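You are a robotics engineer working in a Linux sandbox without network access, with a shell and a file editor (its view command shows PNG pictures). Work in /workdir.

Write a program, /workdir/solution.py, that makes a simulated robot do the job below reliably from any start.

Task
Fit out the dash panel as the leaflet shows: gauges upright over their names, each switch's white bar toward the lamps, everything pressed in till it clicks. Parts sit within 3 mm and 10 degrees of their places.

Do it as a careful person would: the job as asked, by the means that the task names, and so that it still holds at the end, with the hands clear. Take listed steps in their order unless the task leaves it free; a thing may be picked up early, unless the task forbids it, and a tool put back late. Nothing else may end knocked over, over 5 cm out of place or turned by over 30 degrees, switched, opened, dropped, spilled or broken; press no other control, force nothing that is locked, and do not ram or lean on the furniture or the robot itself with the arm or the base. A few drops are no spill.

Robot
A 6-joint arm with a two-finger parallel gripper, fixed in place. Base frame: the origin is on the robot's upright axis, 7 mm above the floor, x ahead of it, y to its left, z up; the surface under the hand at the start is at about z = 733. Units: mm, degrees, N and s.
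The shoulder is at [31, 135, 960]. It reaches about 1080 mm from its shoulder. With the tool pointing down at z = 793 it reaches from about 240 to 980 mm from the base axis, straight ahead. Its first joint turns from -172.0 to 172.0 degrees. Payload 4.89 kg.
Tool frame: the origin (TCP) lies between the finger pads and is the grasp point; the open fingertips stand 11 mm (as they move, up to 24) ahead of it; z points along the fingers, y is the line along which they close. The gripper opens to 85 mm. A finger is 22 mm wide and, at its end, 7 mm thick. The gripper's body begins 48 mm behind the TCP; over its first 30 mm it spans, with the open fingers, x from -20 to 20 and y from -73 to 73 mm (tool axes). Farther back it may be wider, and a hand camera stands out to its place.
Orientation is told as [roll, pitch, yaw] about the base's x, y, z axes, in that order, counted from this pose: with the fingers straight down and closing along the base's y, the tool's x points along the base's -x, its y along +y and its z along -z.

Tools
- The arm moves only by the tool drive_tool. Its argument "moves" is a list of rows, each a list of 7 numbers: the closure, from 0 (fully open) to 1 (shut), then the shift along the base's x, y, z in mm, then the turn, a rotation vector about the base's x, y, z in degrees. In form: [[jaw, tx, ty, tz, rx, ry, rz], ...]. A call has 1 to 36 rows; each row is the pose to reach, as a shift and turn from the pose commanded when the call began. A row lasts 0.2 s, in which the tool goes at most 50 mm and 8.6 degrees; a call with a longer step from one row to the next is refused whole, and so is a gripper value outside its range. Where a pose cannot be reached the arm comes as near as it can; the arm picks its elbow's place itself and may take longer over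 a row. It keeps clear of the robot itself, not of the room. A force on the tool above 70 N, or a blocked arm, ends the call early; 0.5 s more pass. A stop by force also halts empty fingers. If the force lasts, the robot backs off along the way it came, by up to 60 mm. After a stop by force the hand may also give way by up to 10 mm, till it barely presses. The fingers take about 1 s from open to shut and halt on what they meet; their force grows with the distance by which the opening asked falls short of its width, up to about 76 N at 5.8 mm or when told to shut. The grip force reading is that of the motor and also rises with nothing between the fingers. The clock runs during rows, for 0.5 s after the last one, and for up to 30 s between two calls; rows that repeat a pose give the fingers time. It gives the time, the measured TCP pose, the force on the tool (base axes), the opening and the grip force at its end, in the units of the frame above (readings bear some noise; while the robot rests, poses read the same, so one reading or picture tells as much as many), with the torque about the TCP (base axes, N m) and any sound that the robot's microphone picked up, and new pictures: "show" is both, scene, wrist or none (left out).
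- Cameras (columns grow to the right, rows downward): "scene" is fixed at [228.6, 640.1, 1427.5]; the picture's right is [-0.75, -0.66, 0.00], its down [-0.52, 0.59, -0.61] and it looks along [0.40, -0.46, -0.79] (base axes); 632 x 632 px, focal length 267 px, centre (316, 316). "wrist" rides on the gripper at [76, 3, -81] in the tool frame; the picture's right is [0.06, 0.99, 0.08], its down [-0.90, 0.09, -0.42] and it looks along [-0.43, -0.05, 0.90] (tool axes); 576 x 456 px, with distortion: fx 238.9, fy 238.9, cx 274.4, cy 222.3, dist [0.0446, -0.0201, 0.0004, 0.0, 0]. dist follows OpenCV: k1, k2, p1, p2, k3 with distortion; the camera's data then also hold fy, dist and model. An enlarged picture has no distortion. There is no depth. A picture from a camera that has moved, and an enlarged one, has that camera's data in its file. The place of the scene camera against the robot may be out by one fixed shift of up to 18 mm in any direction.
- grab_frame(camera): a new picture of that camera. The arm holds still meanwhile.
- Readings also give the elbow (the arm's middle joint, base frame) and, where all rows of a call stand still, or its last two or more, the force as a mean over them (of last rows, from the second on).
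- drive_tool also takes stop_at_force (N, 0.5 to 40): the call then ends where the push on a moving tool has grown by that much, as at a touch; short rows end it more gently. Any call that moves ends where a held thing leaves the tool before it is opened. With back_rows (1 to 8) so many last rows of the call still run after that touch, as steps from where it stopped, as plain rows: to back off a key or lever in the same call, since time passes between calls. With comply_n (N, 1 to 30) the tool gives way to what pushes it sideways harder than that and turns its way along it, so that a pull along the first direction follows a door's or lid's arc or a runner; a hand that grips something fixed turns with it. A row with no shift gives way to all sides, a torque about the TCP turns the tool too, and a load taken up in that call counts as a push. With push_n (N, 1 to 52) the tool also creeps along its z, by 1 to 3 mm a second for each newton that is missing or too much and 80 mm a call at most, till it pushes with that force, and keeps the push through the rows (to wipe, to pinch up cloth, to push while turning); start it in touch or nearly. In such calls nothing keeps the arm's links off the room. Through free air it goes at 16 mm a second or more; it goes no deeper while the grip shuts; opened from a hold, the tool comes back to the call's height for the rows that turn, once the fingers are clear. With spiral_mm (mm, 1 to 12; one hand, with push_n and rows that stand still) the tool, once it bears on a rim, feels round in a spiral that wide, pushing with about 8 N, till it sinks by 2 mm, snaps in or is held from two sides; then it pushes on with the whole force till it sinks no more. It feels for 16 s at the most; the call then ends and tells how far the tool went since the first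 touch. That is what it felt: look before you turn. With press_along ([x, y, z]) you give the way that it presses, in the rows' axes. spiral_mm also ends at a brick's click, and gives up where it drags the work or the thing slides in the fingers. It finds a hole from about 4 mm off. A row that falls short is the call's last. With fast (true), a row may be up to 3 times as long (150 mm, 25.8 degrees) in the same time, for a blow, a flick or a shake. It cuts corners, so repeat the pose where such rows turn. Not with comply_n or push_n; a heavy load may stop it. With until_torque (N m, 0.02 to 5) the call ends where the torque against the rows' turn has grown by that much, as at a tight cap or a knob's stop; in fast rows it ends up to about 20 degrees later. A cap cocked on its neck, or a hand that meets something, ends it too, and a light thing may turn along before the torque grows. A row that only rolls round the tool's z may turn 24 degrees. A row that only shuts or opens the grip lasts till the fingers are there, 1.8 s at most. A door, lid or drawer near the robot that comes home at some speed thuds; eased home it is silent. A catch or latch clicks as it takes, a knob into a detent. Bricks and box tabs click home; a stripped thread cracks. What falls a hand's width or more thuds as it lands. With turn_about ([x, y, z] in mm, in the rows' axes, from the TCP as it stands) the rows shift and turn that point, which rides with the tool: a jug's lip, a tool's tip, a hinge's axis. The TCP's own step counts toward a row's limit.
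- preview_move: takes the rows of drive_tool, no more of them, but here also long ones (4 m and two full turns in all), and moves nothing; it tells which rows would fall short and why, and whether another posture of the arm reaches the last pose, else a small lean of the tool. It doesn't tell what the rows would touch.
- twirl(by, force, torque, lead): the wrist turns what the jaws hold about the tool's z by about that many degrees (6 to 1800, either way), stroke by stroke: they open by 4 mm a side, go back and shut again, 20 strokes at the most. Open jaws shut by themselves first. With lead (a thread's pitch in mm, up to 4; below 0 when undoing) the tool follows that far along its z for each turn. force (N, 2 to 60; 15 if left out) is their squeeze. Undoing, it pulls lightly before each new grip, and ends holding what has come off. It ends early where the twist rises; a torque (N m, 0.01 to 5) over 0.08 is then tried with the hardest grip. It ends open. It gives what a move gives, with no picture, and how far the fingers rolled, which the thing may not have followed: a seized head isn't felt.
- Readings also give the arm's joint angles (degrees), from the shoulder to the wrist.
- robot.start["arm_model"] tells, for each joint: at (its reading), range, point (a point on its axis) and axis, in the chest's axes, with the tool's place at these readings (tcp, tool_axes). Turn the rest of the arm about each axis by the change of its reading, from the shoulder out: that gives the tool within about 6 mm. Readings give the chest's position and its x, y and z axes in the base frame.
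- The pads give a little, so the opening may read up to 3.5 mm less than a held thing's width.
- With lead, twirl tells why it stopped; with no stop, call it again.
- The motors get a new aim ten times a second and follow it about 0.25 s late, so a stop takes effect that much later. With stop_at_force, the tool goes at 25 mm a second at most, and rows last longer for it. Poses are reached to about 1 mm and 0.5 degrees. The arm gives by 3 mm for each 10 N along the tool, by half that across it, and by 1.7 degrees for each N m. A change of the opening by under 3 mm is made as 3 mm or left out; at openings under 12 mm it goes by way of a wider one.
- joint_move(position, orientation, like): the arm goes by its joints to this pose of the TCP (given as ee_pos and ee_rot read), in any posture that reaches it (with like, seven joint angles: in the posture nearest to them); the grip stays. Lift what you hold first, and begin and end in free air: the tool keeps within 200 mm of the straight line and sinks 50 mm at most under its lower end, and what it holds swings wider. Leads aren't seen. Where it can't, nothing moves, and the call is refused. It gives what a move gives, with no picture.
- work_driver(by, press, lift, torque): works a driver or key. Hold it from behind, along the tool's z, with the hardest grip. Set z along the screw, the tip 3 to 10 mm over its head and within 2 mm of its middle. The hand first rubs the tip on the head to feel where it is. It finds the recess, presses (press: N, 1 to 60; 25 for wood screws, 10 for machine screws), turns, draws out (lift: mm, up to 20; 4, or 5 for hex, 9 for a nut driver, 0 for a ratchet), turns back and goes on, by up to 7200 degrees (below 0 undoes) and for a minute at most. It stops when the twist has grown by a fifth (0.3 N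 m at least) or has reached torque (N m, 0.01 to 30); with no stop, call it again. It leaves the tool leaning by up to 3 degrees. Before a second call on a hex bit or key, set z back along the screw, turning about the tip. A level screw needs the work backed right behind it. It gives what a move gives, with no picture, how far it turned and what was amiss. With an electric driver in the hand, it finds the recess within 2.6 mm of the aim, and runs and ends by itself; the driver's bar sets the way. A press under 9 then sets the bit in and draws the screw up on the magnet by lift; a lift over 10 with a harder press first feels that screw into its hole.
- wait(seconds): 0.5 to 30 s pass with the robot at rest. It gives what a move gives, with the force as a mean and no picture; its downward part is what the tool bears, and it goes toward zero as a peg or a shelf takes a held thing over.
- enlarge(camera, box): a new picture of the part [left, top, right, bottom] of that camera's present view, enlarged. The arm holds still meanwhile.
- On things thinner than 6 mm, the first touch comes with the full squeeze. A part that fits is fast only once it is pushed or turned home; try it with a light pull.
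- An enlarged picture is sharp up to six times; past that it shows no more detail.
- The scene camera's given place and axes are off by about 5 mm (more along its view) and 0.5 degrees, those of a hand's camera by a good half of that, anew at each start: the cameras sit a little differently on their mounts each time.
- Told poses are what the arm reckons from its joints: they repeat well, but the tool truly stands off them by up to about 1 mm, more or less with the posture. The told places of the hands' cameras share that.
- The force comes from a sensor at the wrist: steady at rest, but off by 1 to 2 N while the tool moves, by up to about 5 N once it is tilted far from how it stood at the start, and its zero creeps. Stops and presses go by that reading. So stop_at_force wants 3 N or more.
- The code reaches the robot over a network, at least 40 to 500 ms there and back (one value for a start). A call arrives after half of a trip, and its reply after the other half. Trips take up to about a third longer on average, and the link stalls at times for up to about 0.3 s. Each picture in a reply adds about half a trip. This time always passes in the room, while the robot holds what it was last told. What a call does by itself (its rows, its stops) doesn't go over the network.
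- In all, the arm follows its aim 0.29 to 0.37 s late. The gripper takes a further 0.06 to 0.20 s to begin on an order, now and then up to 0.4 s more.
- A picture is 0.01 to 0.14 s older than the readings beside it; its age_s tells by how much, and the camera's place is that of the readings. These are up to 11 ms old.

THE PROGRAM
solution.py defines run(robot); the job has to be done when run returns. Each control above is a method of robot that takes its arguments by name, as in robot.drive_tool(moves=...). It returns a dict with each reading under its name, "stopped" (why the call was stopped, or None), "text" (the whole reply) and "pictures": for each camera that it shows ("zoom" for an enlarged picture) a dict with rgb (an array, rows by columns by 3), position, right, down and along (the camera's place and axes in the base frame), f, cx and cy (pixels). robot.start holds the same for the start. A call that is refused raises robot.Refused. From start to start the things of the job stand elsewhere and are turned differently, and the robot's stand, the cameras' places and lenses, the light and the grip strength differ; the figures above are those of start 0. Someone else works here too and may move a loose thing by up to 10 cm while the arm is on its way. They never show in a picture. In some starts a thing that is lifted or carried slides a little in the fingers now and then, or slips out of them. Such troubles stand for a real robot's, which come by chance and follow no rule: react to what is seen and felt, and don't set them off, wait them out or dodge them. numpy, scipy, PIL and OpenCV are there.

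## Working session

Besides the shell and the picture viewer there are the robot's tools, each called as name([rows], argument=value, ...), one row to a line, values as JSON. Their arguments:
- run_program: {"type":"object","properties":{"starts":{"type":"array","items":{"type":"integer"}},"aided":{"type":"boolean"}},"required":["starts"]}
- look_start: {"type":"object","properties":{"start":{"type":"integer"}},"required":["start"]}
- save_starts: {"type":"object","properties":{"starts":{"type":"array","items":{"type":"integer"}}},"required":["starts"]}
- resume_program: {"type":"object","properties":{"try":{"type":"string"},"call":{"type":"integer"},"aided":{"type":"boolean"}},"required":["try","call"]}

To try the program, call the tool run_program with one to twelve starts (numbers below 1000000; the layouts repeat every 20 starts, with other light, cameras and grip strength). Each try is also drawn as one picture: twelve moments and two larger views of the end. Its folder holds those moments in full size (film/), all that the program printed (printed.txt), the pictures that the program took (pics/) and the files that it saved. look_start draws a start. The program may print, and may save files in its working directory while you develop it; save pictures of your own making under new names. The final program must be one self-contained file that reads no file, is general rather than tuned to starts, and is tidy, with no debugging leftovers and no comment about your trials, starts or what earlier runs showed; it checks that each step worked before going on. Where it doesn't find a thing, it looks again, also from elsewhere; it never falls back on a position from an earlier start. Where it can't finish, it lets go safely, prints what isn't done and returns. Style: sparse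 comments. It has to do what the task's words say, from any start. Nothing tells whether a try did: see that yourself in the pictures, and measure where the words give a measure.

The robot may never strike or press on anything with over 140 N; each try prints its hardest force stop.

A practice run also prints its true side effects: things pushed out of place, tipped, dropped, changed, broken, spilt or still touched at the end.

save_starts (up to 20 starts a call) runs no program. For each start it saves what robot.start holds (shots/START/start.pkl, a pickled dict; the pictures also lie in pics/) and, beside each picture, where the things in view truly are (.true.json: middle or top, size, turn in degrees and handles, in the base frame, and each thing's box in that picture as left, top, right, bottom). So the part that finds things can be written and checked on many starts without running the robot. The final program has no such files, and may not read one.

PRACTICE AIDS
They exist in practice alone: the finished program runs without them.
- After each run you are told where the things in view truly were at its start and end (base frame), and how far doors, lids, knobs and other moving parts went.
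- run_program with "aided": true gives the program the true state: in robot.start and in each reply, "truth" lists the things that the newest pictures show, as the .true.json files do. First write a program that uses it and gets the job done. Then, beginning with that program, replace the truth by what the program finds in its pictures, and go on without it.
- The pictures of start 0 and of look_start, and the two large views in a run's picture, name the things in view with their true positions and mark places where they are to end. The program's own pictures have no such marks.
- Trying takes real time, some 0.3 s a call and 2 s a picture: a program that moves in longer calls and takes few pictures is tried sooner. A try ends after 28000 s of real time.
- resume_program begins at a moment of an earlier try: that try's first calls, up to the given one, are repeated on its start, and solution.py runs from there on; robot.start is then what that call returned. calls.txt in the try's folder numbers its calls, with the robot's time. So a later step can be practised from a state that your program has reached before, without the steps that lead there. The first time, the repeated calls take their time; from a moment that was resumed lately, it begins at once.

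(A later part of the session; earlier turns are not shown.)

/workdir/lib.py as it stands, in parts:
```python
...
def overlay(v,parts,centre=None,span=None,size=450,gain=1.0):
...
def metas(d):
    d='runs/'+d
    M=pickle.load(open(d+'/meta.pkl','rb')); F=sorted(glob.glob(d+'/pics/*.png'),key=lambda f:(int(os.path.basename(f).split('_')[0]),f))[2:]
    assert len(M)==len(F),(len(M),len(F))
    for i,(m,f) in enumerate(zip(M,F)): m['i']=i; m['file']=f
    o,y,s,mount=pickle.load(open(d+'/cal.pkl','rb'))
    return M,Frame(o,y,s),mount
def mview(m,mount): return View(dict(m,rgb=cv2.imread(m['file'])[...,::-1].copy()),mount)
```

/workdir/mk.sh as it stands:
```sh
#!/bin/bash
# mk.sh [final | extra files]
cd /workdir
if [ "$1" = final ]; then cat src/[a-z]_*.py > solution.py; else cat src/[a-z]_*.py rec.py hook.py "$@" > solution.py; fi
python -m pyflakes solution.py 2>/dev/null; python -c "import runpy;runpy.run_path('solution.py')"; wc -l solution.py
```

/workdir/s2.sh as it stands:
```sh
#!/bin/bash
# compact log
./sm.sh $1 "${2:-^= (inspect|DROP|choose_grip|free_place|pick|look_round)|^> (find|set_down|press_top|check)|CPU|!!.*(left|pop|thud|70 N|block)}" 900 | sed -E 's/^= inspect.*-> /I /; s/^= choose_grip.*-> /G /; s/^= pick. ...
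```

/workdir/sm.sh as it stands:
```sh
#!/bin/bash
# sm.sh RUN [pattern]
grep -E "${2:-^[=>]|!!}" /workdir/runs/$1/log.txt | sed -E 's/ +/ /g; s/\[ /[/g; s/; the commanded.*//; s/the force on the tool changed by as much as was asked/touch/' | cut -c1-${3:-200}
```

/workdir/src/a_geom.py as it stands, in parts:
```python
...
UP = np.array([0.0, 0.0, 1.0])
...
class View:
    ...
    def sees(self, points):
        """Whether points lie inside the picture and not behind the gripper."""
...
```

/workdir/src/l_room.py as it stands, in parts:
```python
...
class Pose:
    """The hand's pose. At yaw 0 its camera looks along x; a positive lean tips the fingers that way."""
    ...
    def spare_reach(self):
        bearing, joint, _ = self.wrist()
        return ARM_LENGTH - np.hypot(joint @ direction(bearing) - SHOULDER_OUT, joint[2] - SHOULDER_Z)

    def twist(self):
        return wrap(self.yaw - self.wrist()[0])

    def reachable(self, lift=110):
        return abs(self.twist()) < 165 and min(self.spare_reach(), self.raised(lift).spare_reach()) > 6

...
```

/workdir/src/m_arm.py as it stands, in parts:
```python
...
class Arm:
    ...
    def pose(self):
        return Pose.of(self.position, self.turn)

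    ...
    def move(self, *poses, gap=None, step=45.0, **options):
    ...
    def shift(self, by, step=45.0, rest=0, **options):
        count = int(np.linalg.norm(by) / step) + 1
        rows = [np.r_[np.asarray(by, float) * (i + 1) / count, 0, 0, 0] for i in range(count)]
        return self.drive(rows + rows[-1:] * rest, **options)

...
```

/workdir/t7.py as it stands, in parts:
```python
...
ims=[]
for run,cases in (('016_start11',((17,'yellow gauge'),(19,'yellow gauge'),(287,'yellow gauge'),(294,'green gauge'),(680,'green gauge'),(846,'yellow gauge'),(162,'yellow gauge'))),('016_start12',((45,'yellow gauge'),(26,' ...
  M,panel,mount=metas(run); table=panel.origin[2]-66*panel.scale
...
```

```bash
cd /workdir; cat > s3.sh <<'EOF'
#!/bin/bash
./s2.sh $1 '^= (inspect|DROP|choose_grip|free_place|pick)|^> (check|find|set_down)|CPU|!!.*(left|pop|70 N|block)' 110 | awk '/set_down/{s=1;next} /free_place/{s=0} !s' | grep -v "^P True" | sed -E 's/= free_place +\[\] -> Pose/  fp/; s/G \[Pose/  G/' | uniq -c | sed 's/^ *1 //'
EOF
chmod +x s3.sh; ./s3.sh 017_start14 > /tmp/a.txt; wc -l /tmp/a.txt; grep -n "DROP\|check\|CPU\|^#" /tmp/a.txt; ./s3.sh 017_start13 > /tmp/b.txt; wc -l /tmp/b.txt; grep -n "DROP\|check\|CPU\|^#" /tmp/b.txt
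```

```text
360 /tmp/a.txt
4:= DROP 12 19 [-198 56. 67.] <831 315 833] y-90 t0 s0.81 | err [-17.8 -44.3 72.1] y-87 t0>
11:= DROP 13 23 [-179 17. 85.] <789 301 847] y-96 t0 s0.67 | err [-6.7 -39.5 74.3] y-45 t68>
21:= DROP 4 22 [-245 21. 58.] <800 362 823] y-96 t0 s0.79 | err [11.4 -36.6 58.5] y-106 t0>
28:= DROP 17 26 [-10. 54. 79.] <808 141 843] y-99 t0 s0.80 | err [4. -20.8 25.2] y-88 t42>
40:= DROP 7 24 [195 4. 52.] <739 -45.9 824] y32 t0 s0.83 | err [-8.5 22.1 65.3] y-8 t180>
72:= DROP 14 19 [27. -13. 59.] <740 112 830] y12 t0 s0.82 | err [20.4 13.1 16.9] y-173 t81>
78:#464 stopped in row 6: the arm was blocked (arm near the robot's body)
88:= DROP 14 21 [120 -8. 59.] <735 25.2 831] y42 t0 s0.79 | err [-82.2 34.2 17.3] y99 t81>
99:= DROP 16 22 [150 -8. 60.] <732 -3.1 832 ] y19 t0 s0.88 | err [12.1 88.9 80. ] y-147 t81>
111:> check [<814 240 794 ] y-96 t0 s0.00
146:> check [<814 240 794 ] y-96 t0 s0.00
181:> check [<814 240 794 ] y-96 t0 s0.00
222:= DROP 4 19 [194 -31. 55.] <706 -41.9 827] y-92 t0 s0.75 | err [1.8 85.1 74.7] y-113 t82>
229:= DROP 9 26 [248 -32. -4.] <700 -92.1 772] y-10 t0 s0.79 | err [21.4 32.9 14.3] y-48 t0>
236:= DROP 11 26 [-91. -110 73.] <663 231 843] y168 t0 s0.77 | err [-39.2 2.8 41.7] y-96 t0>
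254:= DROP 7 33 [301 -50. -18.] <678 -139 765] y14 t0 s0.78 | err [20.4 44.2 13.6] y-125 t0>
261:= DROP 9 25 [-119 -36. 66.] <733 251 844] y-11 t0 s0.75 | err [18.6 -22.8 27.9] y-92 t0>
278:> check [<814 240 794 ] y-96 t0 s0.00
322:> check [<814 240 794 ] y-96 t0 s0.00
359:> check [<814 240 794 ] y-96 t0 s0.00
360:CPU 125331475947
181 /tmp/b.txt
4:= DROP 7 19 [-266 -26. 41.] <724 381 814] y-80 t0 s0.54 | err [-55.4 -112 53.2] y-2 t180>
23:= DROP 10 16 [-109 50. 87.] <784 224 851] y-99 t0 s0.74 | err [-9. -209 84.7] y48 t180>
42:= DROP 17 25 [-69. 55. 83.] <784 185 850] y-89 t0 s0.75 | err [16.5 -23.4 11.7] y-89 t4>
53:= DROP 7 28 [-214 -21. 57.] <725 331 826] y-94 t0 s0.69 | err [22. -28.7 63.5] y-93 t0>
60:= DROP 9 28 [214 26. 37.] <730 -83.2 813 ] y31 t0 s0.82 | err [27.8 104 61. ] y143 t81>
79:= DROP 14 27 [163 15. 62.] <724 -32.5 836] y36 t0 s0.81 | err [57.7 48.5 84.8] y104 t81>
94:= DROP 8 27 [317 41. 23.] <736 -183 798] y9 t0 s0.84 | err [-7.7 45.5 20.6] y176 t0>
101:= DROP 5 16 [231 31. 16.] <734 -100 793] y9 t0 s0.85 | err [-63. -10.2 41.5] y-60 t81>
109:> check [<784 232 795] y-95 t0 s0.00
113:> check [<784 232 795] y-95 t0 s0.00
117:= DROP 6 19 [93. -130 57.] <592 47.1 832 ] y-64 t0 s0.72 | err [29.6 30.1 79. ] y-65 t82>
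140:= DROP 7 32 [261 -40. -19.] <663 -122 765] y14 t0 s0.79 | err [21.3 34.6 13.9] y-60 t0>
147:= DROP 6 22 [-89. -168 3.] <571 224 788] y-8 t0 s0.82 | err [-22.2 -34.1 36.5] y-91 t180>
176:> check [<784 232 795] y-95 t0 s0.00
180:> check [<784 232 795] y-95 t0 s0.00
181:CPU 44321243812
```

View /workdir/runs/017_start14/film.png

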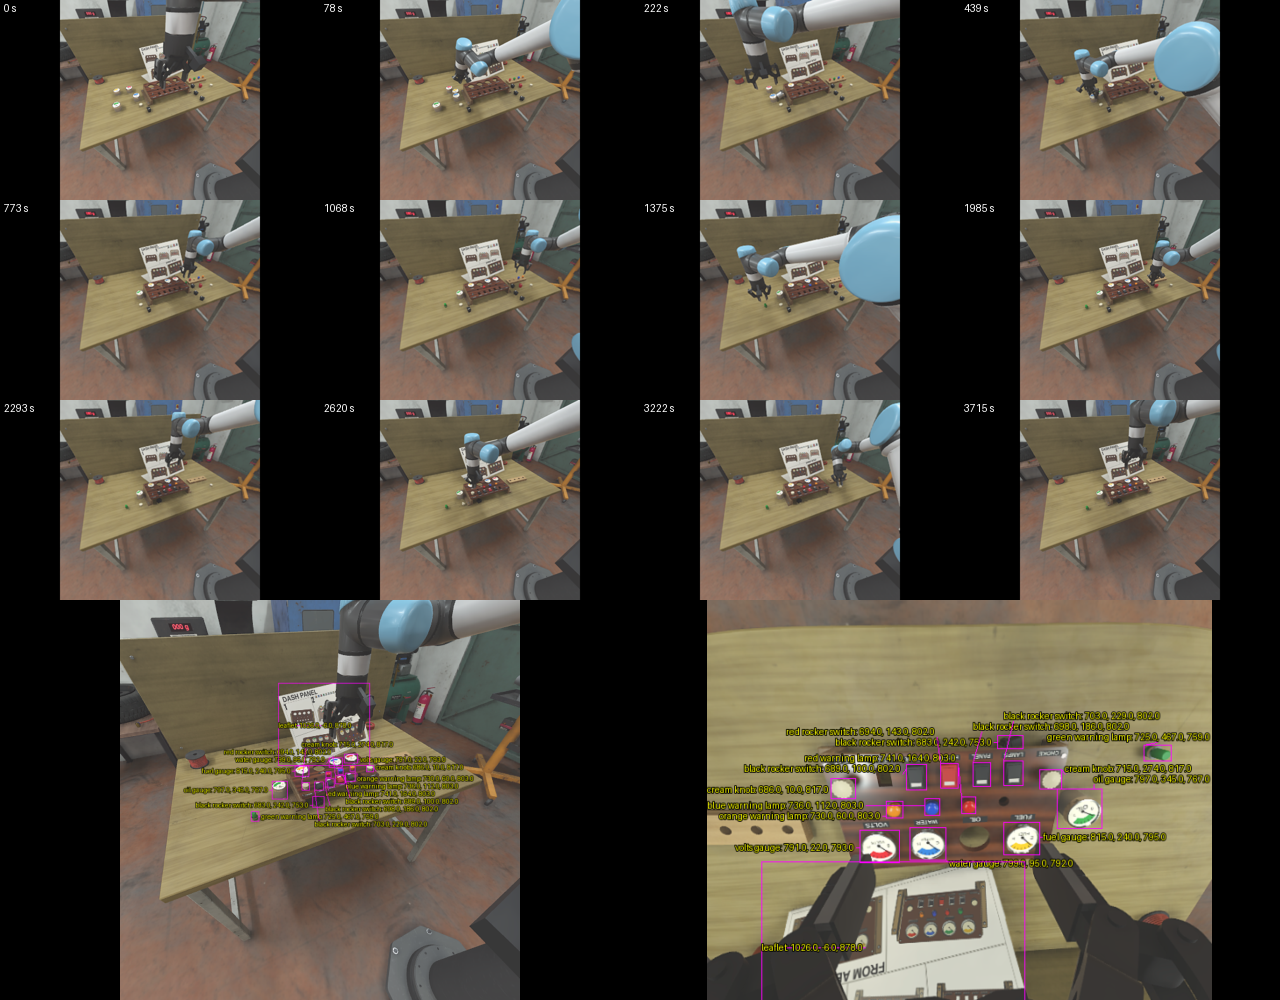

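```bash
cd /workdir && sed -n '11,19p;40,87p;111,135p' /tmp/a.txt | grep -v "^> find"; echo ...; sed -n '233,253p;278,292p' /tmp/a.txt | grep -v "^> find"
```

```text
= DROP 13 23 [-179 17. 85.] <789 301 847] y-96 t0 s0.67 | err [-6.7 -39.5 74.3] y-45 t68>
     16 I None
I <788 398 764 ] y-97 t0 s0.78 | err [-0.9 -0.2 -1. ] y-98 t0>
  G([788 398 798] y13 l0), 9.49]
P False
I <788 403 764 ] y-96 t0 s0.79 | err [-0.9 -0.6 -1. ] y-96 t0>
= DROP 7 24 [195 4. 52.] <739 -45.9 824] y32 t0 s0.83 | err [-8.5 22.1 65.3] y-8 t180>
I <745 -66.7 758] y0 t0 s0.51 | err [-2.9 1.3 -0.6] y-8 t180>
  G([745 -66.7 785] y70 l0), 8.34]
P False
I <746 -66.4 759] y178 t18 s0.61 | err [0.6 0.6 0.7] y-9 t180>
  G([743 -66. 791] y353 l0), 4.87]
= free_place -> Pose([767 462 789] y320 l-18)
I <754 471 758] y0 t0 s0.55 | err [-2.8 0.1 -0.6] y-41 t180>
  G([754 471 785] y20 l0), 9.53]
P False
I <754 471 758] y0 t0 s0.56 | err [-2.8 0.2 -0.6] y-41 t180>
  G([754 471 785] y50 l0), 9.32]
P False
I <754 471 758] y0 t0 s0.52 | err [-2.8 0.2 -0.6] y-41 t180>
  G([754 471 785] y350 l0), 9.18]
P False
I <754 471 758] y0 t0 s0.53 | err [-2.7 0.2 -0.6] y-41 t180>
  G([754 471 785] y80 l0), 8.82]
P False
I <753 471 758] y0 t0 s0.55 | err [-2.6 -1. -0.6] y-41 t180>
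  G([753 471 785] y320 l0), 8.68]
P False
I <760 -123 765] y0 t0 s0.82 | err [-0.8 -0.2 -1.1] y-37 t0>
  G([760 -123 793] y340 l0), 9.59]
= DROP 14 19 [27. -13. 59.] <740 112 830] y12 t0 s0.82 | err [20.4 13.1 16.9] y-173 t81>
I <719 99.4 813] y90 t77 s0.90 | err [-0.5 0.4 -0.1] y-173 t81>
  G([719 112 830] y272 l15), 2.34]
= free_place -> Pose([897 429 775] y140 l-60)
#464 stopped in row 6: the arm was blocked (arm near the robot's body)
I <902 423 765] y0 t0 s0.91 | err [-4.7 1.4 6.9] y84 t0>
  G([899 422 795] y10 l15), 7.70]
P False
I <905 422 758] y0 t0 s0.82 | err [-1.3 0.1 -0.6] y84 t0>
  G([903 419 787] y40 l15), 7.48]
I <744 -215 765] y0 t0 s0.79 | err [-1.1 0.6 -1.1] y25 t0>
  G([744 -215 793] y300 l0), 9.17]
> check [<814 240 794 ] y-96 t0 s0.00
      5 I None
I <753 469 758] y0 t0 s0.53 | err [-1.7 -1. -0.6] y-41 t180>
  G([753 469 785] y110 l0), 8.32]
P False
I <751 469 758] y0 t0 s0.53 | err [-3. 0.1 -0.6] y-40 t180>
  G([751 469 785] y20 l0), 1.53]
P False
I <750 469 758] y0 t0 s0.53 | err [-2.4 -0.4 -0.6] y-40 t180>
  G([750 469 785] y50 l0), 1.32]
P False
I <750 469 758] y0 t0 s0.54 | err [-2.5 -0.2 -0.6] y-40 t180>
  G([750 469 785] y350 l0), 1.18]
P False
I <750 469 758] y0 t0 s0.53 | err [-2.6 -0.2 -0.6] y-40 t180>
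  G([750 469 785] y80 l0), 0.82]
P False
I <750 469 758] y0 t0 s0.52 | err [-2.5 -0.2 -0.6] y-40 t180>
...
I <640 344 756] y87 t0 s0.77 | err [-0.9 0.3 -1.1] y87 t0>
  G([640 345 785] y267 l8), 4.95]
= DROP 11 26 [-91. -110 73.] <663 231 843] y168 t0 s0.77 | err [-39.2 2.8 41.7] y-96 t0>
I None
I <716 -123 752] y-106 t80 s0.67 | err [-0.5 0.5 -0.6] y-113 t82>
  G([716 -123 765] y-7 l0), -18.43]
= free_place -> Pose([633 -152 765] y260 l0)
I <634 -151 752] y170 t83 s0.65 | err [-0.6 0.4 -0.8] y171 t82>
  G([620 -149 768] y351 l22), 2.70]
= free_place -> Pose([634 -136 773] y260 l-60)
I <636 -123 756] y80 t0 s0.76 | err [-0.3 -0.1 -1.1] y80 t0>
  G([637 -121 785] y260 l8), 5.38]
     10 I None
I <624 -249 750] y0 t0 s0.78 | err [-0.2 0.7 -1.1] y-127 t0>
  G([624 -249 770] y310 l0), 8.88]
> check [<814 240 794 ] y-96 t0 s0.00
      5 I None
I <734 467 758] y0 t0 s0.53 | err [-2.7 0.3 -0.6] y-40 t180>
  G([734 467 785] y110 l0), -23.68]
P False
I <732 466 758] y0 t0 s0.54 | err [-2.4 -0.5 -0.6] y-40 t180>
  G([732 466 785] y20 l0), -30.47]
P False
I <732 466 758] y0 t0 s0.54 | err [-2.8 -0.5 -0.6] y-40 t180>
  G([732 466 785] y50 l0), -30.68]
P False
```

```bash
cd /workdir && grep -n -B4 -A9 "# 464 " runs/017_start14/log.txt | grep "^[0-9]*.  #" | cut -c1-260; awk '/DROP 13 23/{f=1} f' runs/017_start14/log.txt | grep -E "^= (look_round|identify)" | head -6 | sed -E 's/ +/ /g; s/<green gauge//g' | cut -c1-330; awk '/> check/{f=1} f' runs/017_start14/log.txt | grep -E "^= (look_round|identify|inspect) +<?green gauge" | head -12 | sed -E 's/ +/ /g; s/<green gauge//g' | cut -c1-250; python - <<'EOF'
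from t5 import *
M,panel,mount=metas('017_start14'); ims=[]
for m in M:
    if m['cam']=='scene' or 'green gauge' not in m['tag']: continue
    for t in m['truth'] or []:
        if t['name']=='oil gauge' and t['tilt']>20:
            v=mview(m,mount); c=np.array(t['centre'])
            if v.sees(c):
                im=overlay(v,[],c,140,250); cv2.putText(im,f"{m['i']} t{t['tilt']}",(3,14),0,0.5,(255,255,0),1); ims.append(im)
cv2.imwrite('v/a.png',np.hstack(ims[:7])[...,::-1])
EOF
```

```text
738-  # 462 1005.2 set_gap<set_down<handle [897.4, 429.3, 776.7] [-0.1, 60.3, 140.0] F [2.22, -0.25, -2.38] g 32.8 0.0
739-  # 463 1006.8 shift<set_down<handle [897.4, 429.5, 826.5] [-0.1, 60.3, 140.0] F [2.0, -0.1, -3.3] g 32.8 0.1
742:  # 464 1008.6 move<travel<find [814.4, 439.8, 901.5] [-0.8, 60.3, 139.9] F [0.5, 0.8, -1.2] g 85.1 0.4 !!stopped in row 6: the arm was blocked (arm near the robot's body); the commanded pose is now the measured one
743-  # pic 167 picture<look_round<find
745-  # 466 1010.6 move<travel<inspect [805.5, 439.6, 898.9] [0.3, 60.3, 140.9] F [2.4, 0.1, -2.9] g 85.1 0.0 !!out of reach, approached as far as the arm can: row 2 (row 2: the arm would meet the robot's body; short by 29.0 mm and 0.0 degrees)
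746-  # pic 168 close_up<close_up<inspect<find
747-  # 468 1011.9 move<travel<inspect [804.5, 439.4, 899.3] [0.3, 60.3, 140.8] F [2.1, -0.3, -2.9] g 85.1 0.1 !!out of reach, approached as far as the arm can: row 2 (row 2: the arm would meet the robot's body; short by 39.0 mm and 0.0 degrees)
748-  # pic 169 close_up<close_up<inspect<find
= look_round green gauge -> [ [792.5 342.4 776.1] y135 t145 s0.32 | err [-3.5 1.4 3.1] y-45 t68>,  [928.5 189.4 775.3] y-75 t115 s0.23 | err [ 132.5 -151.6 2.3] y-45 t68>,  [727.9 239.8 838. ] y105 t145 s0.18 | err [ -68.1 -101.2 65. ] y-45 t68>]
= identify  [792.5 342.4 776.1] y135 t145 s0.32 | err [-3.5 1.4 3.1] y-45 t68> ->  [794.2 340.6 775.6] y136 t148 s0.31 | err [-1.8 -0.4 2.6] y-45 t68>
= identify  [727.9 239.8 838. ] y105 t145 s0.18 | err [ -68.1 -101.2 65. ] y-45 t68> ->  [707.8 263.8 815.3] y180 t85 s0.14 | err [-88.2 -77.2 42.3] y-45 t68>
= identify  [928.5 189.4 775.3] y-75 t115 s0.23 | err [ 132.5 -151.6 2.3] y-45 t68> ->  [914.1 169.2 774.9] y-0 t113 s0.20 | err [ 118.1 -171.8 1.9] y-45 t68>
= look_round green gauge -> [ [717. -14.9 837.2] y90 t115 s0.23 | err [ -79. -355.9 64.2] y-45 t68>,  [916.7 114.5 773.6] y15 t57 s0.22 | err [ 120.7 -226.5 0.6] y-45 t68>,  [920. 53. 773.6] y0 t57 s0.14 | err [ 124. -288. 0.6] y-45 t68>]
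= identify  [717. -14.9 837.2] y90 t115 s0.23 | err [ -79. -355.9 64.2] y-45 t68> ->  [707.9 11.7 835.1] y-28 t60 s0.04 | err [ -88.1 -329.3 62.1] y-45 t68>
= look_round green gauge -> [ [794.1 345.9 765.9] y-75 t0 s0.72 | err [-2.9 0.9 -1.1] y-74 t0>]
= inspect  [794.1 345.9 765.9] y-75 t0 s0.72 | err [-2.9 0.9 -1.1] y-74 t0> -> None
= look_round green gauge -> []
= look_round green gauge -> []
= look_round green gauge -> [ [794.2 345.3 765.9] y-75 t0 s0.69 | err [-2.8 0.3 -1.1] y-74 t0>]
= inspect  [794.2 345.3 765.9] y-75 t0 s0.69 | err [-2.8 0.3 -1.1] y-74 t0> -> None
= look_round green gauge -> [ [796.2 345.6 765.9] y-75 t0 s0.81 | err [-0.8 0.6 -1.1] y-74 t0>]
= inspect  [796.2 345.6 765.9] y-75 t0 s0.81 | err [-0.8 0.6 -1.1] y-74 t0> -> None
= look_round green gauge -> []
= look_round green gauge -> [ [797.1 345. 765.9] y-75 t0 s0.52 | err [ 0.1 0. -1.1] y-74 t0>]
= inspect  [797.1 345. 765.9] y-75 t0 s0.52 | err [ 0.1 0. -1.1] y-74 t0> -> None
= look_round green gauge -> []
```

View /workdir/v/a.png

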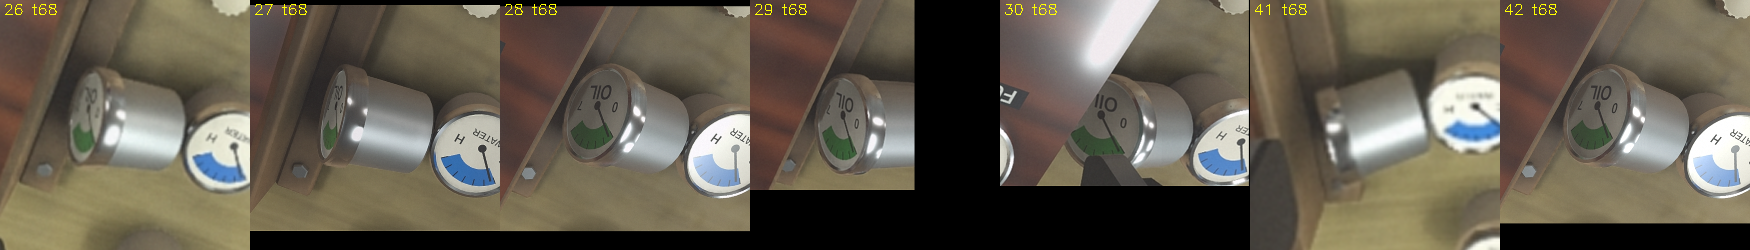

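```bash
cd /workdir && cat > x1.py <<'EOF'

def run(robot):
    arm=Arm(robot); first=True
    arm.move(Pose(np.array([700,120,1000.]),0))
    for z in (780,900):
      for r in (520,650,780,900):
        for lean in (-60,-45,-30,36):
            s=''
            for tw in range(-160,161,20):
                p=Pose(np.array([r,120,z],float),tw,lean)
                here,turn=arm.position,arm.turn
                P=[replace(arm.pose,yaw=tw/2),Pose(np.array([min(r,780),120,900.]),tw,0),p]
                rows=[[0.0]+[float(v) for v in np.r_[q.tcp-here,Rotation.from_matrix(q.turn@turn.T).as_rotvec(degrees=True)]] for q in P]
                rep=robot.preview_move(moves=rows); t=rep['text']
                c='B' if 'body' in t else ('r' if 'short' in t and 'row 3' in t else '.')
                if first or (c=='B' and not hasattr(arm,'b')): print(rep); first=False
                if c=='B': arm.b=1
                s+=c+(' ' if p.reachable(0) else '*')
            print(z,r,lean,s)
EOF
./mk.sh x1.py
```

```text
1648 solution.py
```

run_program(starts=[14], aided=true)

```text
start 14: the program ran to its end; ended at 46 s after 545 calls; force stops 0; side effects: none; picture: runs/018_start14/film.png
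truly, at the start (base frame, mm): fuel gauge middle [930.0, 487.0, 761.0], turned -75.0 degrees; oil gauge middle [760.0, 523.0, 767.0], turned -96.0 degrees; water gauge middle [787.0, 376.0, 765.0], turned -98.0 degrees; volts gauge middle [908.0, 393.0, 763.0], turned -113.0 degrees; green warning lamp middle [753.0, -169.0, 767.0], turned -67.0 degrees; red warning lamp middle [761.0, -123.0, 767.0], turned -37.0 degrees; blue warning lamp middle [746.0, -216.0, 767.0], turned 25.0 degrees; orange warning lamp middle [738.0, -262.0, 767.0], turned -114.0 degrees; black rocker switch middle [691.0, -94.0, 758.0], turned -84.0 degrees; black rocker switch middle [641.0, 344.0, 758.0], turned 87.0 degrees; red rocker switch middle [663.0, -158.0, 758.0], turned 55.0 degrees; black rocker switch middle [610.0, -54.0, 758.0], turned -87.0 degrees; black rocker switch middle [540.0, -47.0, 758.0], turned -60.0 degrees; cream knob middle [625.0, -250.0, 752.0], turned -127.0 degrees; cream knob middle [712.0, 373.0, 752.0], turned -85.0 degrees
truly, at the end (base frame, mm): fuel gauge middle [930.0, 487.0, 761.0], turned -75.0 degrees; oil gauge middle [760.0, 523.0, 767.0], turned -96.0 degrees; water gauge middle [787.0, 376.0, 765.0], turned -98.0 degrees; volts gauge middle [908.0, 393.0, 763.0], turned -113.0 degrees; green warning lamp middle [753.0, -169.0, 767.0], turned -67.0 degrees; red warning lamp middle [761.0, -123.0, 767.0], turned -37.0 degrees; blue warning lamp middle [746.0, -216.0, 767.0], turned 25.0 degrees; orange warning lamp middle [738.0, -262.0, 767.0], turned -114.0 degrees; black rocker switch middle [691.0, -94.0, 758.0], turned -84.0 degrees; black rocker switch middle [641.0, 344.0, 758.0], turned 87.0 degrees; red rocker switch middle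 [663.0, -158.0, 758.0], turned 55.0 degrees; black rocker switch middle [610.0, -54.0, 758.0], turned -87.0 degrees; black rocker switch middle [540.0, -47.0, 758.0], turned -60.0 degrees; cream knob middle [625.0, -250.0, 752.0], turned -127.0 degrees; cream knob middle [712.0, 373.0, 752.0], turned -85.0 degrees; leaflet middle [1026.0, -6.0, 878.0], turned -82.0 degrees
', 'centre': [641.0, 344.0, 758.0], 'size': [22.0, 32.0, 31.0], 'yaw': 87.0, 'tilt': 0, 'foot_top_z': [742.0, 774.0]}, {'name': 'red rocker switch', 'centre': [663.0, -158.0, 758.0], 'size': [22.0, 32.0, 31.0], 'yaw': 55.0, 'tilt': 0, 'foot_top_z': [742.0, 774.0]}, {'name': 'black rocker switch', 'centre': [610.0, -54.0, 758.0], 'size': [22.0, 32.0, 31.0], 'yaw': -87.0, 'tilt': 0, 'foot_top_z': [742.0, 774.0]}, {'name': 'black rocker switch', 'centre': [540.0, -47.0, 758.0], 'size': [22.0, 32.0, 31.0], 'yaw': -60.0, 'tilt': 0, 'foot_top_z': [742.0, 774.0]}, {'name': 'cream knob', 'centre': [625.0, -250.0, 752.0], 'size': [24.0, 24.0, 20.0], 'yaw': -127.0, 'tilt': 0, 'foot_top_z': [742.0, 762.0]}, {'name': 'cream knob', 'centre': [712.0, 373.0, 752.0], 'size': [24.0, 24.0, 20.0], 'yaw': -85.0, 'tilt': 0, 'foot_top_z': [742.0, 762.0]}, {'name': 'leaflet', 'centre': [1026.0, -6.0, 878.0], 'size': [429.0, 197.0, 271.0], 'yaw': -82.0, 'tilt': 0, 'foot_top_z': [742.0, 1013.0]}], 'pictures': {}}
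780 520 -60 . . . . . . . . . . . . . . . . . 
780 520 -45 . . . . . . . . . . . . . . . . . 
780 520 -30 . . . . . . . . . . . . . . . . . 
780 520 36 . . . . . . . . . . . . . . . . . 
780 650 -60 . . . . . . . . . . . . . . . . . 
780 650 -45 . . . . . . . . . . . . . . . . . 
780 650 -30 . . . . . . . . . . . . . . . . . 
780 650 36 . . . . . . . . . . . . . . . . . 
780 780 -60 . . . . . . .*r*r*r*r*. . . . . . 
780 780 -45 . . . . . . . . .*.*. . . . . . . 
780 780 -30 . . . . . . . . . . . . . . . . . 
780 780 36 . . . . . . . . . . . . . . . . . 
780 900 -60 . . . . . r*r*r*r*r*r*r*r*. . . . 
780 900 -45 . . . . . r*r*r*r*r*r*r*.*. . . . 
780 900 -30 . . . . . . r*r*r*r*r*r*. . . . . 
780 900 36 r*r*r*. . . . . . . . . . . .*r*r*
900 520 -60 . . . . . . . . . . . . . . . . . 
900 520 -45 . . . . . . . . . . . . . . . . . 
900 520 -30 . . . . . . . . . . . . . . . . . 
900 520 36 . . . . . . . . . . . . . . . . . 
900 650 -60 . . . . . . . . . . . . . . . . . 
900 650 -45 . . . . . . . . . . . . . . . . . 
900 650 -30 . . . . . . . . . . . . . . . . . 
900 650 36 . . . . . . . . . . . . . . . . . 
900 780 -60 . . . . . . r*r*r*r*r*.*. . . . . 
900 780 -45 . . . . . . . .*r*r*.*. . . . . . 
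900 780 -30 . . . . . . . . . . . . . . . . . 
900 780 36 . . . . . . . . . . . . . . . . . 
900 900 -60 . . . . . r*r*r*r*r*r*r*r*. . . . 
900 900 -45 . . . . . r*r*r*r*r*r*r*r*. . . . 
900 900 -30 . . . . . .*r*r*r*r*r*r*. . . . . 
900 900 36 r*r*r*.*. . . . . . . . . . r*r*r*
```

```bash
cd /workdir && grep -E "^  # (45[6-9]|46[0-9]|47[0-9]|48[0-9]) " runs/017_start14/log.txt | sed -E 's/ F \[[^]]*\]//; s/out of reach, approached as far as the arm can//' | cut -c1-210; cat > x1.py <<'EOF'

def run(robot):
    arm=Arm(robot)
    def show(): print([l for l in arm.reply['text'].split('\n') if l.startswith(('joint','elbow','ee_pos','stopped','out of'))])
    show(); print(arm.pose.spare_reach(),arm.pose.twist())
    arm.shift(UP*75); show(); print(arm.pose.spare_reach())
    arm.shift(np.array([-45,5,0])); show()
    arm.shift(np.array([-45,5,0])); show()
EOF
./mk.sh x1.py
```

```text
  # 456 988.4 set_gap<pick [719.6, 112.5, 830.7] [-0.2, -14.9, -88.3] g 19.9 26.5
  # 457 989.5 shift<pick [719.5, 112.6, 846.0] [-0.2, -14.9, -88.3] g 19.9 26.7
  # 458 995.4 move<carry<set_down [775.7, 320.8, 846.9] [0.2, 32.8, 56.8] g 19.9 26.7
  # 459 999.9 move<carry<set_down [897.6, 429.1, 800.0] [0.0, 60.2, 140.1] g 19.9 26.7
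  # 461 1003.7 shift<set_down<handle [897.4, 429.3, 776.7] [-0.1, 60.3, 140.0] g 19.9 26.7 !!stopped in row 15: the force on the tool changed by as much as was asked; the commanded pose now lies on the row's li
  # 462 1005.2 set_gap<set_down<handle [897.4, 429.3, 776.7] [-0.1, 60.3, 140.0] g 32.8 0.0
  # 463 1006.8 shift<set_down<handle [897.4, 429.5, 826.5] [-0.1, 60.3, 140.0] g 32.8 0.1
  # 464 1008.6 move<travel<find [814.4, 439.8, 901.5] [-0.8, 60.3, 139.9] g 85.1 0.4 !!stopped in row 6: the arm was blocked (arm near the robot's body); the commanded pose is now the measured one
  # 466 1010.6 move<travel<inspect [805.5, 439.6, 898.9] [0.3, 60.3, 140.9] g 85.1 0.0 !!: row 2 (row 2: the arm would meet the robot's body; short by 29.0 mm and 0.0 degrees)
  # 468 1011.9 move<travel<inspect [804.5, 439.4, 899.3] [0.3, 60.3, 140.8] g 85.1 0.1 !!: row 2 (row 2: the arm would meet the robot's body; short by 39.0 mm and 0.0 degrees)
  # 470 1014.2 move<travel<pick [803.4, 439.8, 899.0] [-0.7, 60.2, 140.0] g 54.9 0.1 !!: row 2 (row 2: the arm would meet the robot's body; short by 29.0 mm and 0.0 degrees)
  # 472 1016.3 move<pick [823.0, 434.6, 879.3] [-0.2, 42.8, 110.7] g 32.8 0.3 !!: row 6 (row 6: joint 3 at its end (1 is at the shoulder); short by 8.0 mm and 8.0 degrees)
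  # 473 1017.2 move<pick [823.2, 433.4, 879.1] [-0.6, 42.1, 109.7] g 32.8 0.1 !!: row 1 (row 1: joint 3 at its end (1 is at the shoulder); short by 5.0 mm and 4.0 degrees)
  # 474 1018.2 move<settle<pick [822.5, 432.4, 878.4] [-0.6, 41.5, 109.2] g 32.8 0.0 !!: row 1 (row 1: joint 3 at its end (1 is at the shoulder); short by 7.0 mm and 6.0 degrees)
  # 475 1019.2 move<settle<pick [822.1, 431.3, 877.2] [-0.9, 41.2, 108.3] g 32.8 0.1 !!: row 1 (row 1: joint 3 at its end (1 is at the shoulder); short by 7.0 mm and 6.0 degrees)
  # 476 1020.1 move<settle<pick [821.9, 430.6, 876.8] [-0.9, 40.5, 107.7] g 32.8 0.0 !!: row 1 (row 1: joint 3 at its end (1 is at the shoulder); short by 7.0 mm and 6.0 degrees)
  # 477 1021.9 set_gap<pick [821.8, 430.7, 876.0] [-0.9, 40.5, 107.7] g 0.0 21.8
  # 478 1023.6 set_gap<pick [821.8, 430.7, 876.0] [-0.9, 40.5, 107.7] g 32.8 0.1
  # 479 1025.0 shift<pick [820.0, 428.5, 901.1] [-1.0, 40.5, 107.7] g 32.8 0.0 !!: row 3 (row 3: joint 3 at its end (1 is at the shoulder); short by 13.0 mm and 0.0 degrees)
  # 480 1029.5 move<travel<find [852.6, 455.6, 932.9] [0.1, -20.0, 25.0] g 85.1 0.1
  # 483 1031.8 move<travel<inspect [894.5, 363.9, 933.4] [0.1, -20.0, 25.0] g 85.1 0.1
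  # 485 1034.9 move<travel<pick [903.2, 420.0, 832.6] [-0.3, -14.9, 39.9] g 55.2 0.0
  # 487 1036.6 move<pick [903.3, 419.9, 809.5] [0.1, -14.8, 40.3] g 33.3 0.2
  # 488 1038.4 move<pick [903.0, 419.6, 787.6] [-0.4, -15.0, 39.9] g 33.3 0.1
  # 489 1040.1 set_gap<pick [903.0, 419.6, 787.6] [-0.4, -15.0, 39.9] g 19.3 26.9
1637 solution.py
```

resume_program(try="017_start14", call=463)

```text
start 14: the program ran to its end; ended at 1011 s after 3 calls; force stops 0; side effects: none; picture: runs/019_start14/film.png
truly, at the start (base frame, mm): fuel gauge middle [930.0, 487.0, 761.0], turned -75.0 degrees; oil gauge middle [760.0, 523.0, 767.0], turned -96.0 degrees; water gauge middle [787.0, 376.0, 765.0], turned -98.0 degrees; volts gauge middle [908.0, 393.0, 763.0], turned -113.0 degrees; green warning lamp middle [753.0, -169.0, 767.0], turned -67.0 degrees; red warning lamp middle [761.0, -123.0, 767.0], turned -37.0 degrees; blue warning lamp middle [746.0, -216.0, 767.0], turned 25.0 degrees; orange warning lamp middle [738.0, -262.0, 767.0], turned -114.0 degrees; black rocker switch middle [691.0, -94.0, 758.0], turned -84.0 degrees; black rocker switch middle [641.0, 344.0, 758.0], turned 87.0 degrees; red rocker switch middle [663.0, -158.0, 758.0], turned 55.0 degrees; black rocker switch middle [610.0, -54.0, 758.0], turned -87.0 degrees; black rocker switch middle [540.0, -47.0, 758.0], turned -60.0 degrees; cream knob middle [625.0, -250.0, 752.0], turned -127.0 degrees; cream knob middle [712.0, 373.0, 752.0], turned -85.0 degrees
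truly, at the end (base frame, mm): fuel gauge middle [815.0, 240.0, 795.0], turned -95.0 degrees; oil gauge middle [797.0, 345.0, 767.0], turned -74.0 degrees; water gauge middle [799.0, 95.0, 792.0], turned -96.0 degrees; volts gauge middle [791.0, 22.0, 793.0], turned -95.0 degrees; green warning lamp middle [755.0, 470.0, 759.0], turned -41.0 degrees; red warning lamp middle [907.0, 422.0, 759.0], turned 84.0 degrees; blue warning lamp middle [746.0, -216.0, 767.0], turned 25.0 degrees; orange warning lamp middle [738.0, -262.0, 767.0], turned -114.0 degrees; black rocker switch middle [641.0, 344.0, 758.0], turned 87.0 degrees; cream knob middle [712.0, 373.0, 752.0], turned -85.0 degrees; wire spool middle [1183.0, 592.0, 769.0], turned -115.0 degrees
['ee_pos: [897.4, 429.4, 826.5]', 'joint angles: [31.1, 79.4, 0.0, 31.6, 140.8, 145.2, -124.8]', 'elbow: [414.0, 222.0, 1037.9]', "joints allow a turn about the tool's z of: [300.0, -50.0]"]
40.27491657219787 110.11216759123909
['ee_pos: [897.6, 429.8, 901.2]', 'joint angles: [31.0, 73.3, 0.0, 32.9, 135.8, 144.9, -124.6]', 'elbow: [404.8, 216.1, 1082.3]', "joints allow a turn about the tool's z of: [300.0, -50.0]"]
42.8279256158728
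['ee_pos: [852.8, 433.8, 901.6]', 'joint angles: [32.9, 66.4, 0.0, 46.8, 140.6, 145.7, -122.0]', 'elbow: [383.1, 216.9, 1130.0]', "joints allow a turn about the tool's z of: [0.0, 0.0]"]
['ee_pos: [848.4, 434.8, 901.4]', 'joint angles: [33.1, 65.9, 0.0, 47.7, 140.5, 145.8, -121.5]', 'elbow: [381.0, 218.0, 1133.9]', "out of reach, approached as far as the arm can: row 1 (row 1: the arm would meet the robot's body; short by 18.0 mm and 0.0 degrees)", "joints allow a turn about the tool's z of: [0.0, 0.0]"]
```

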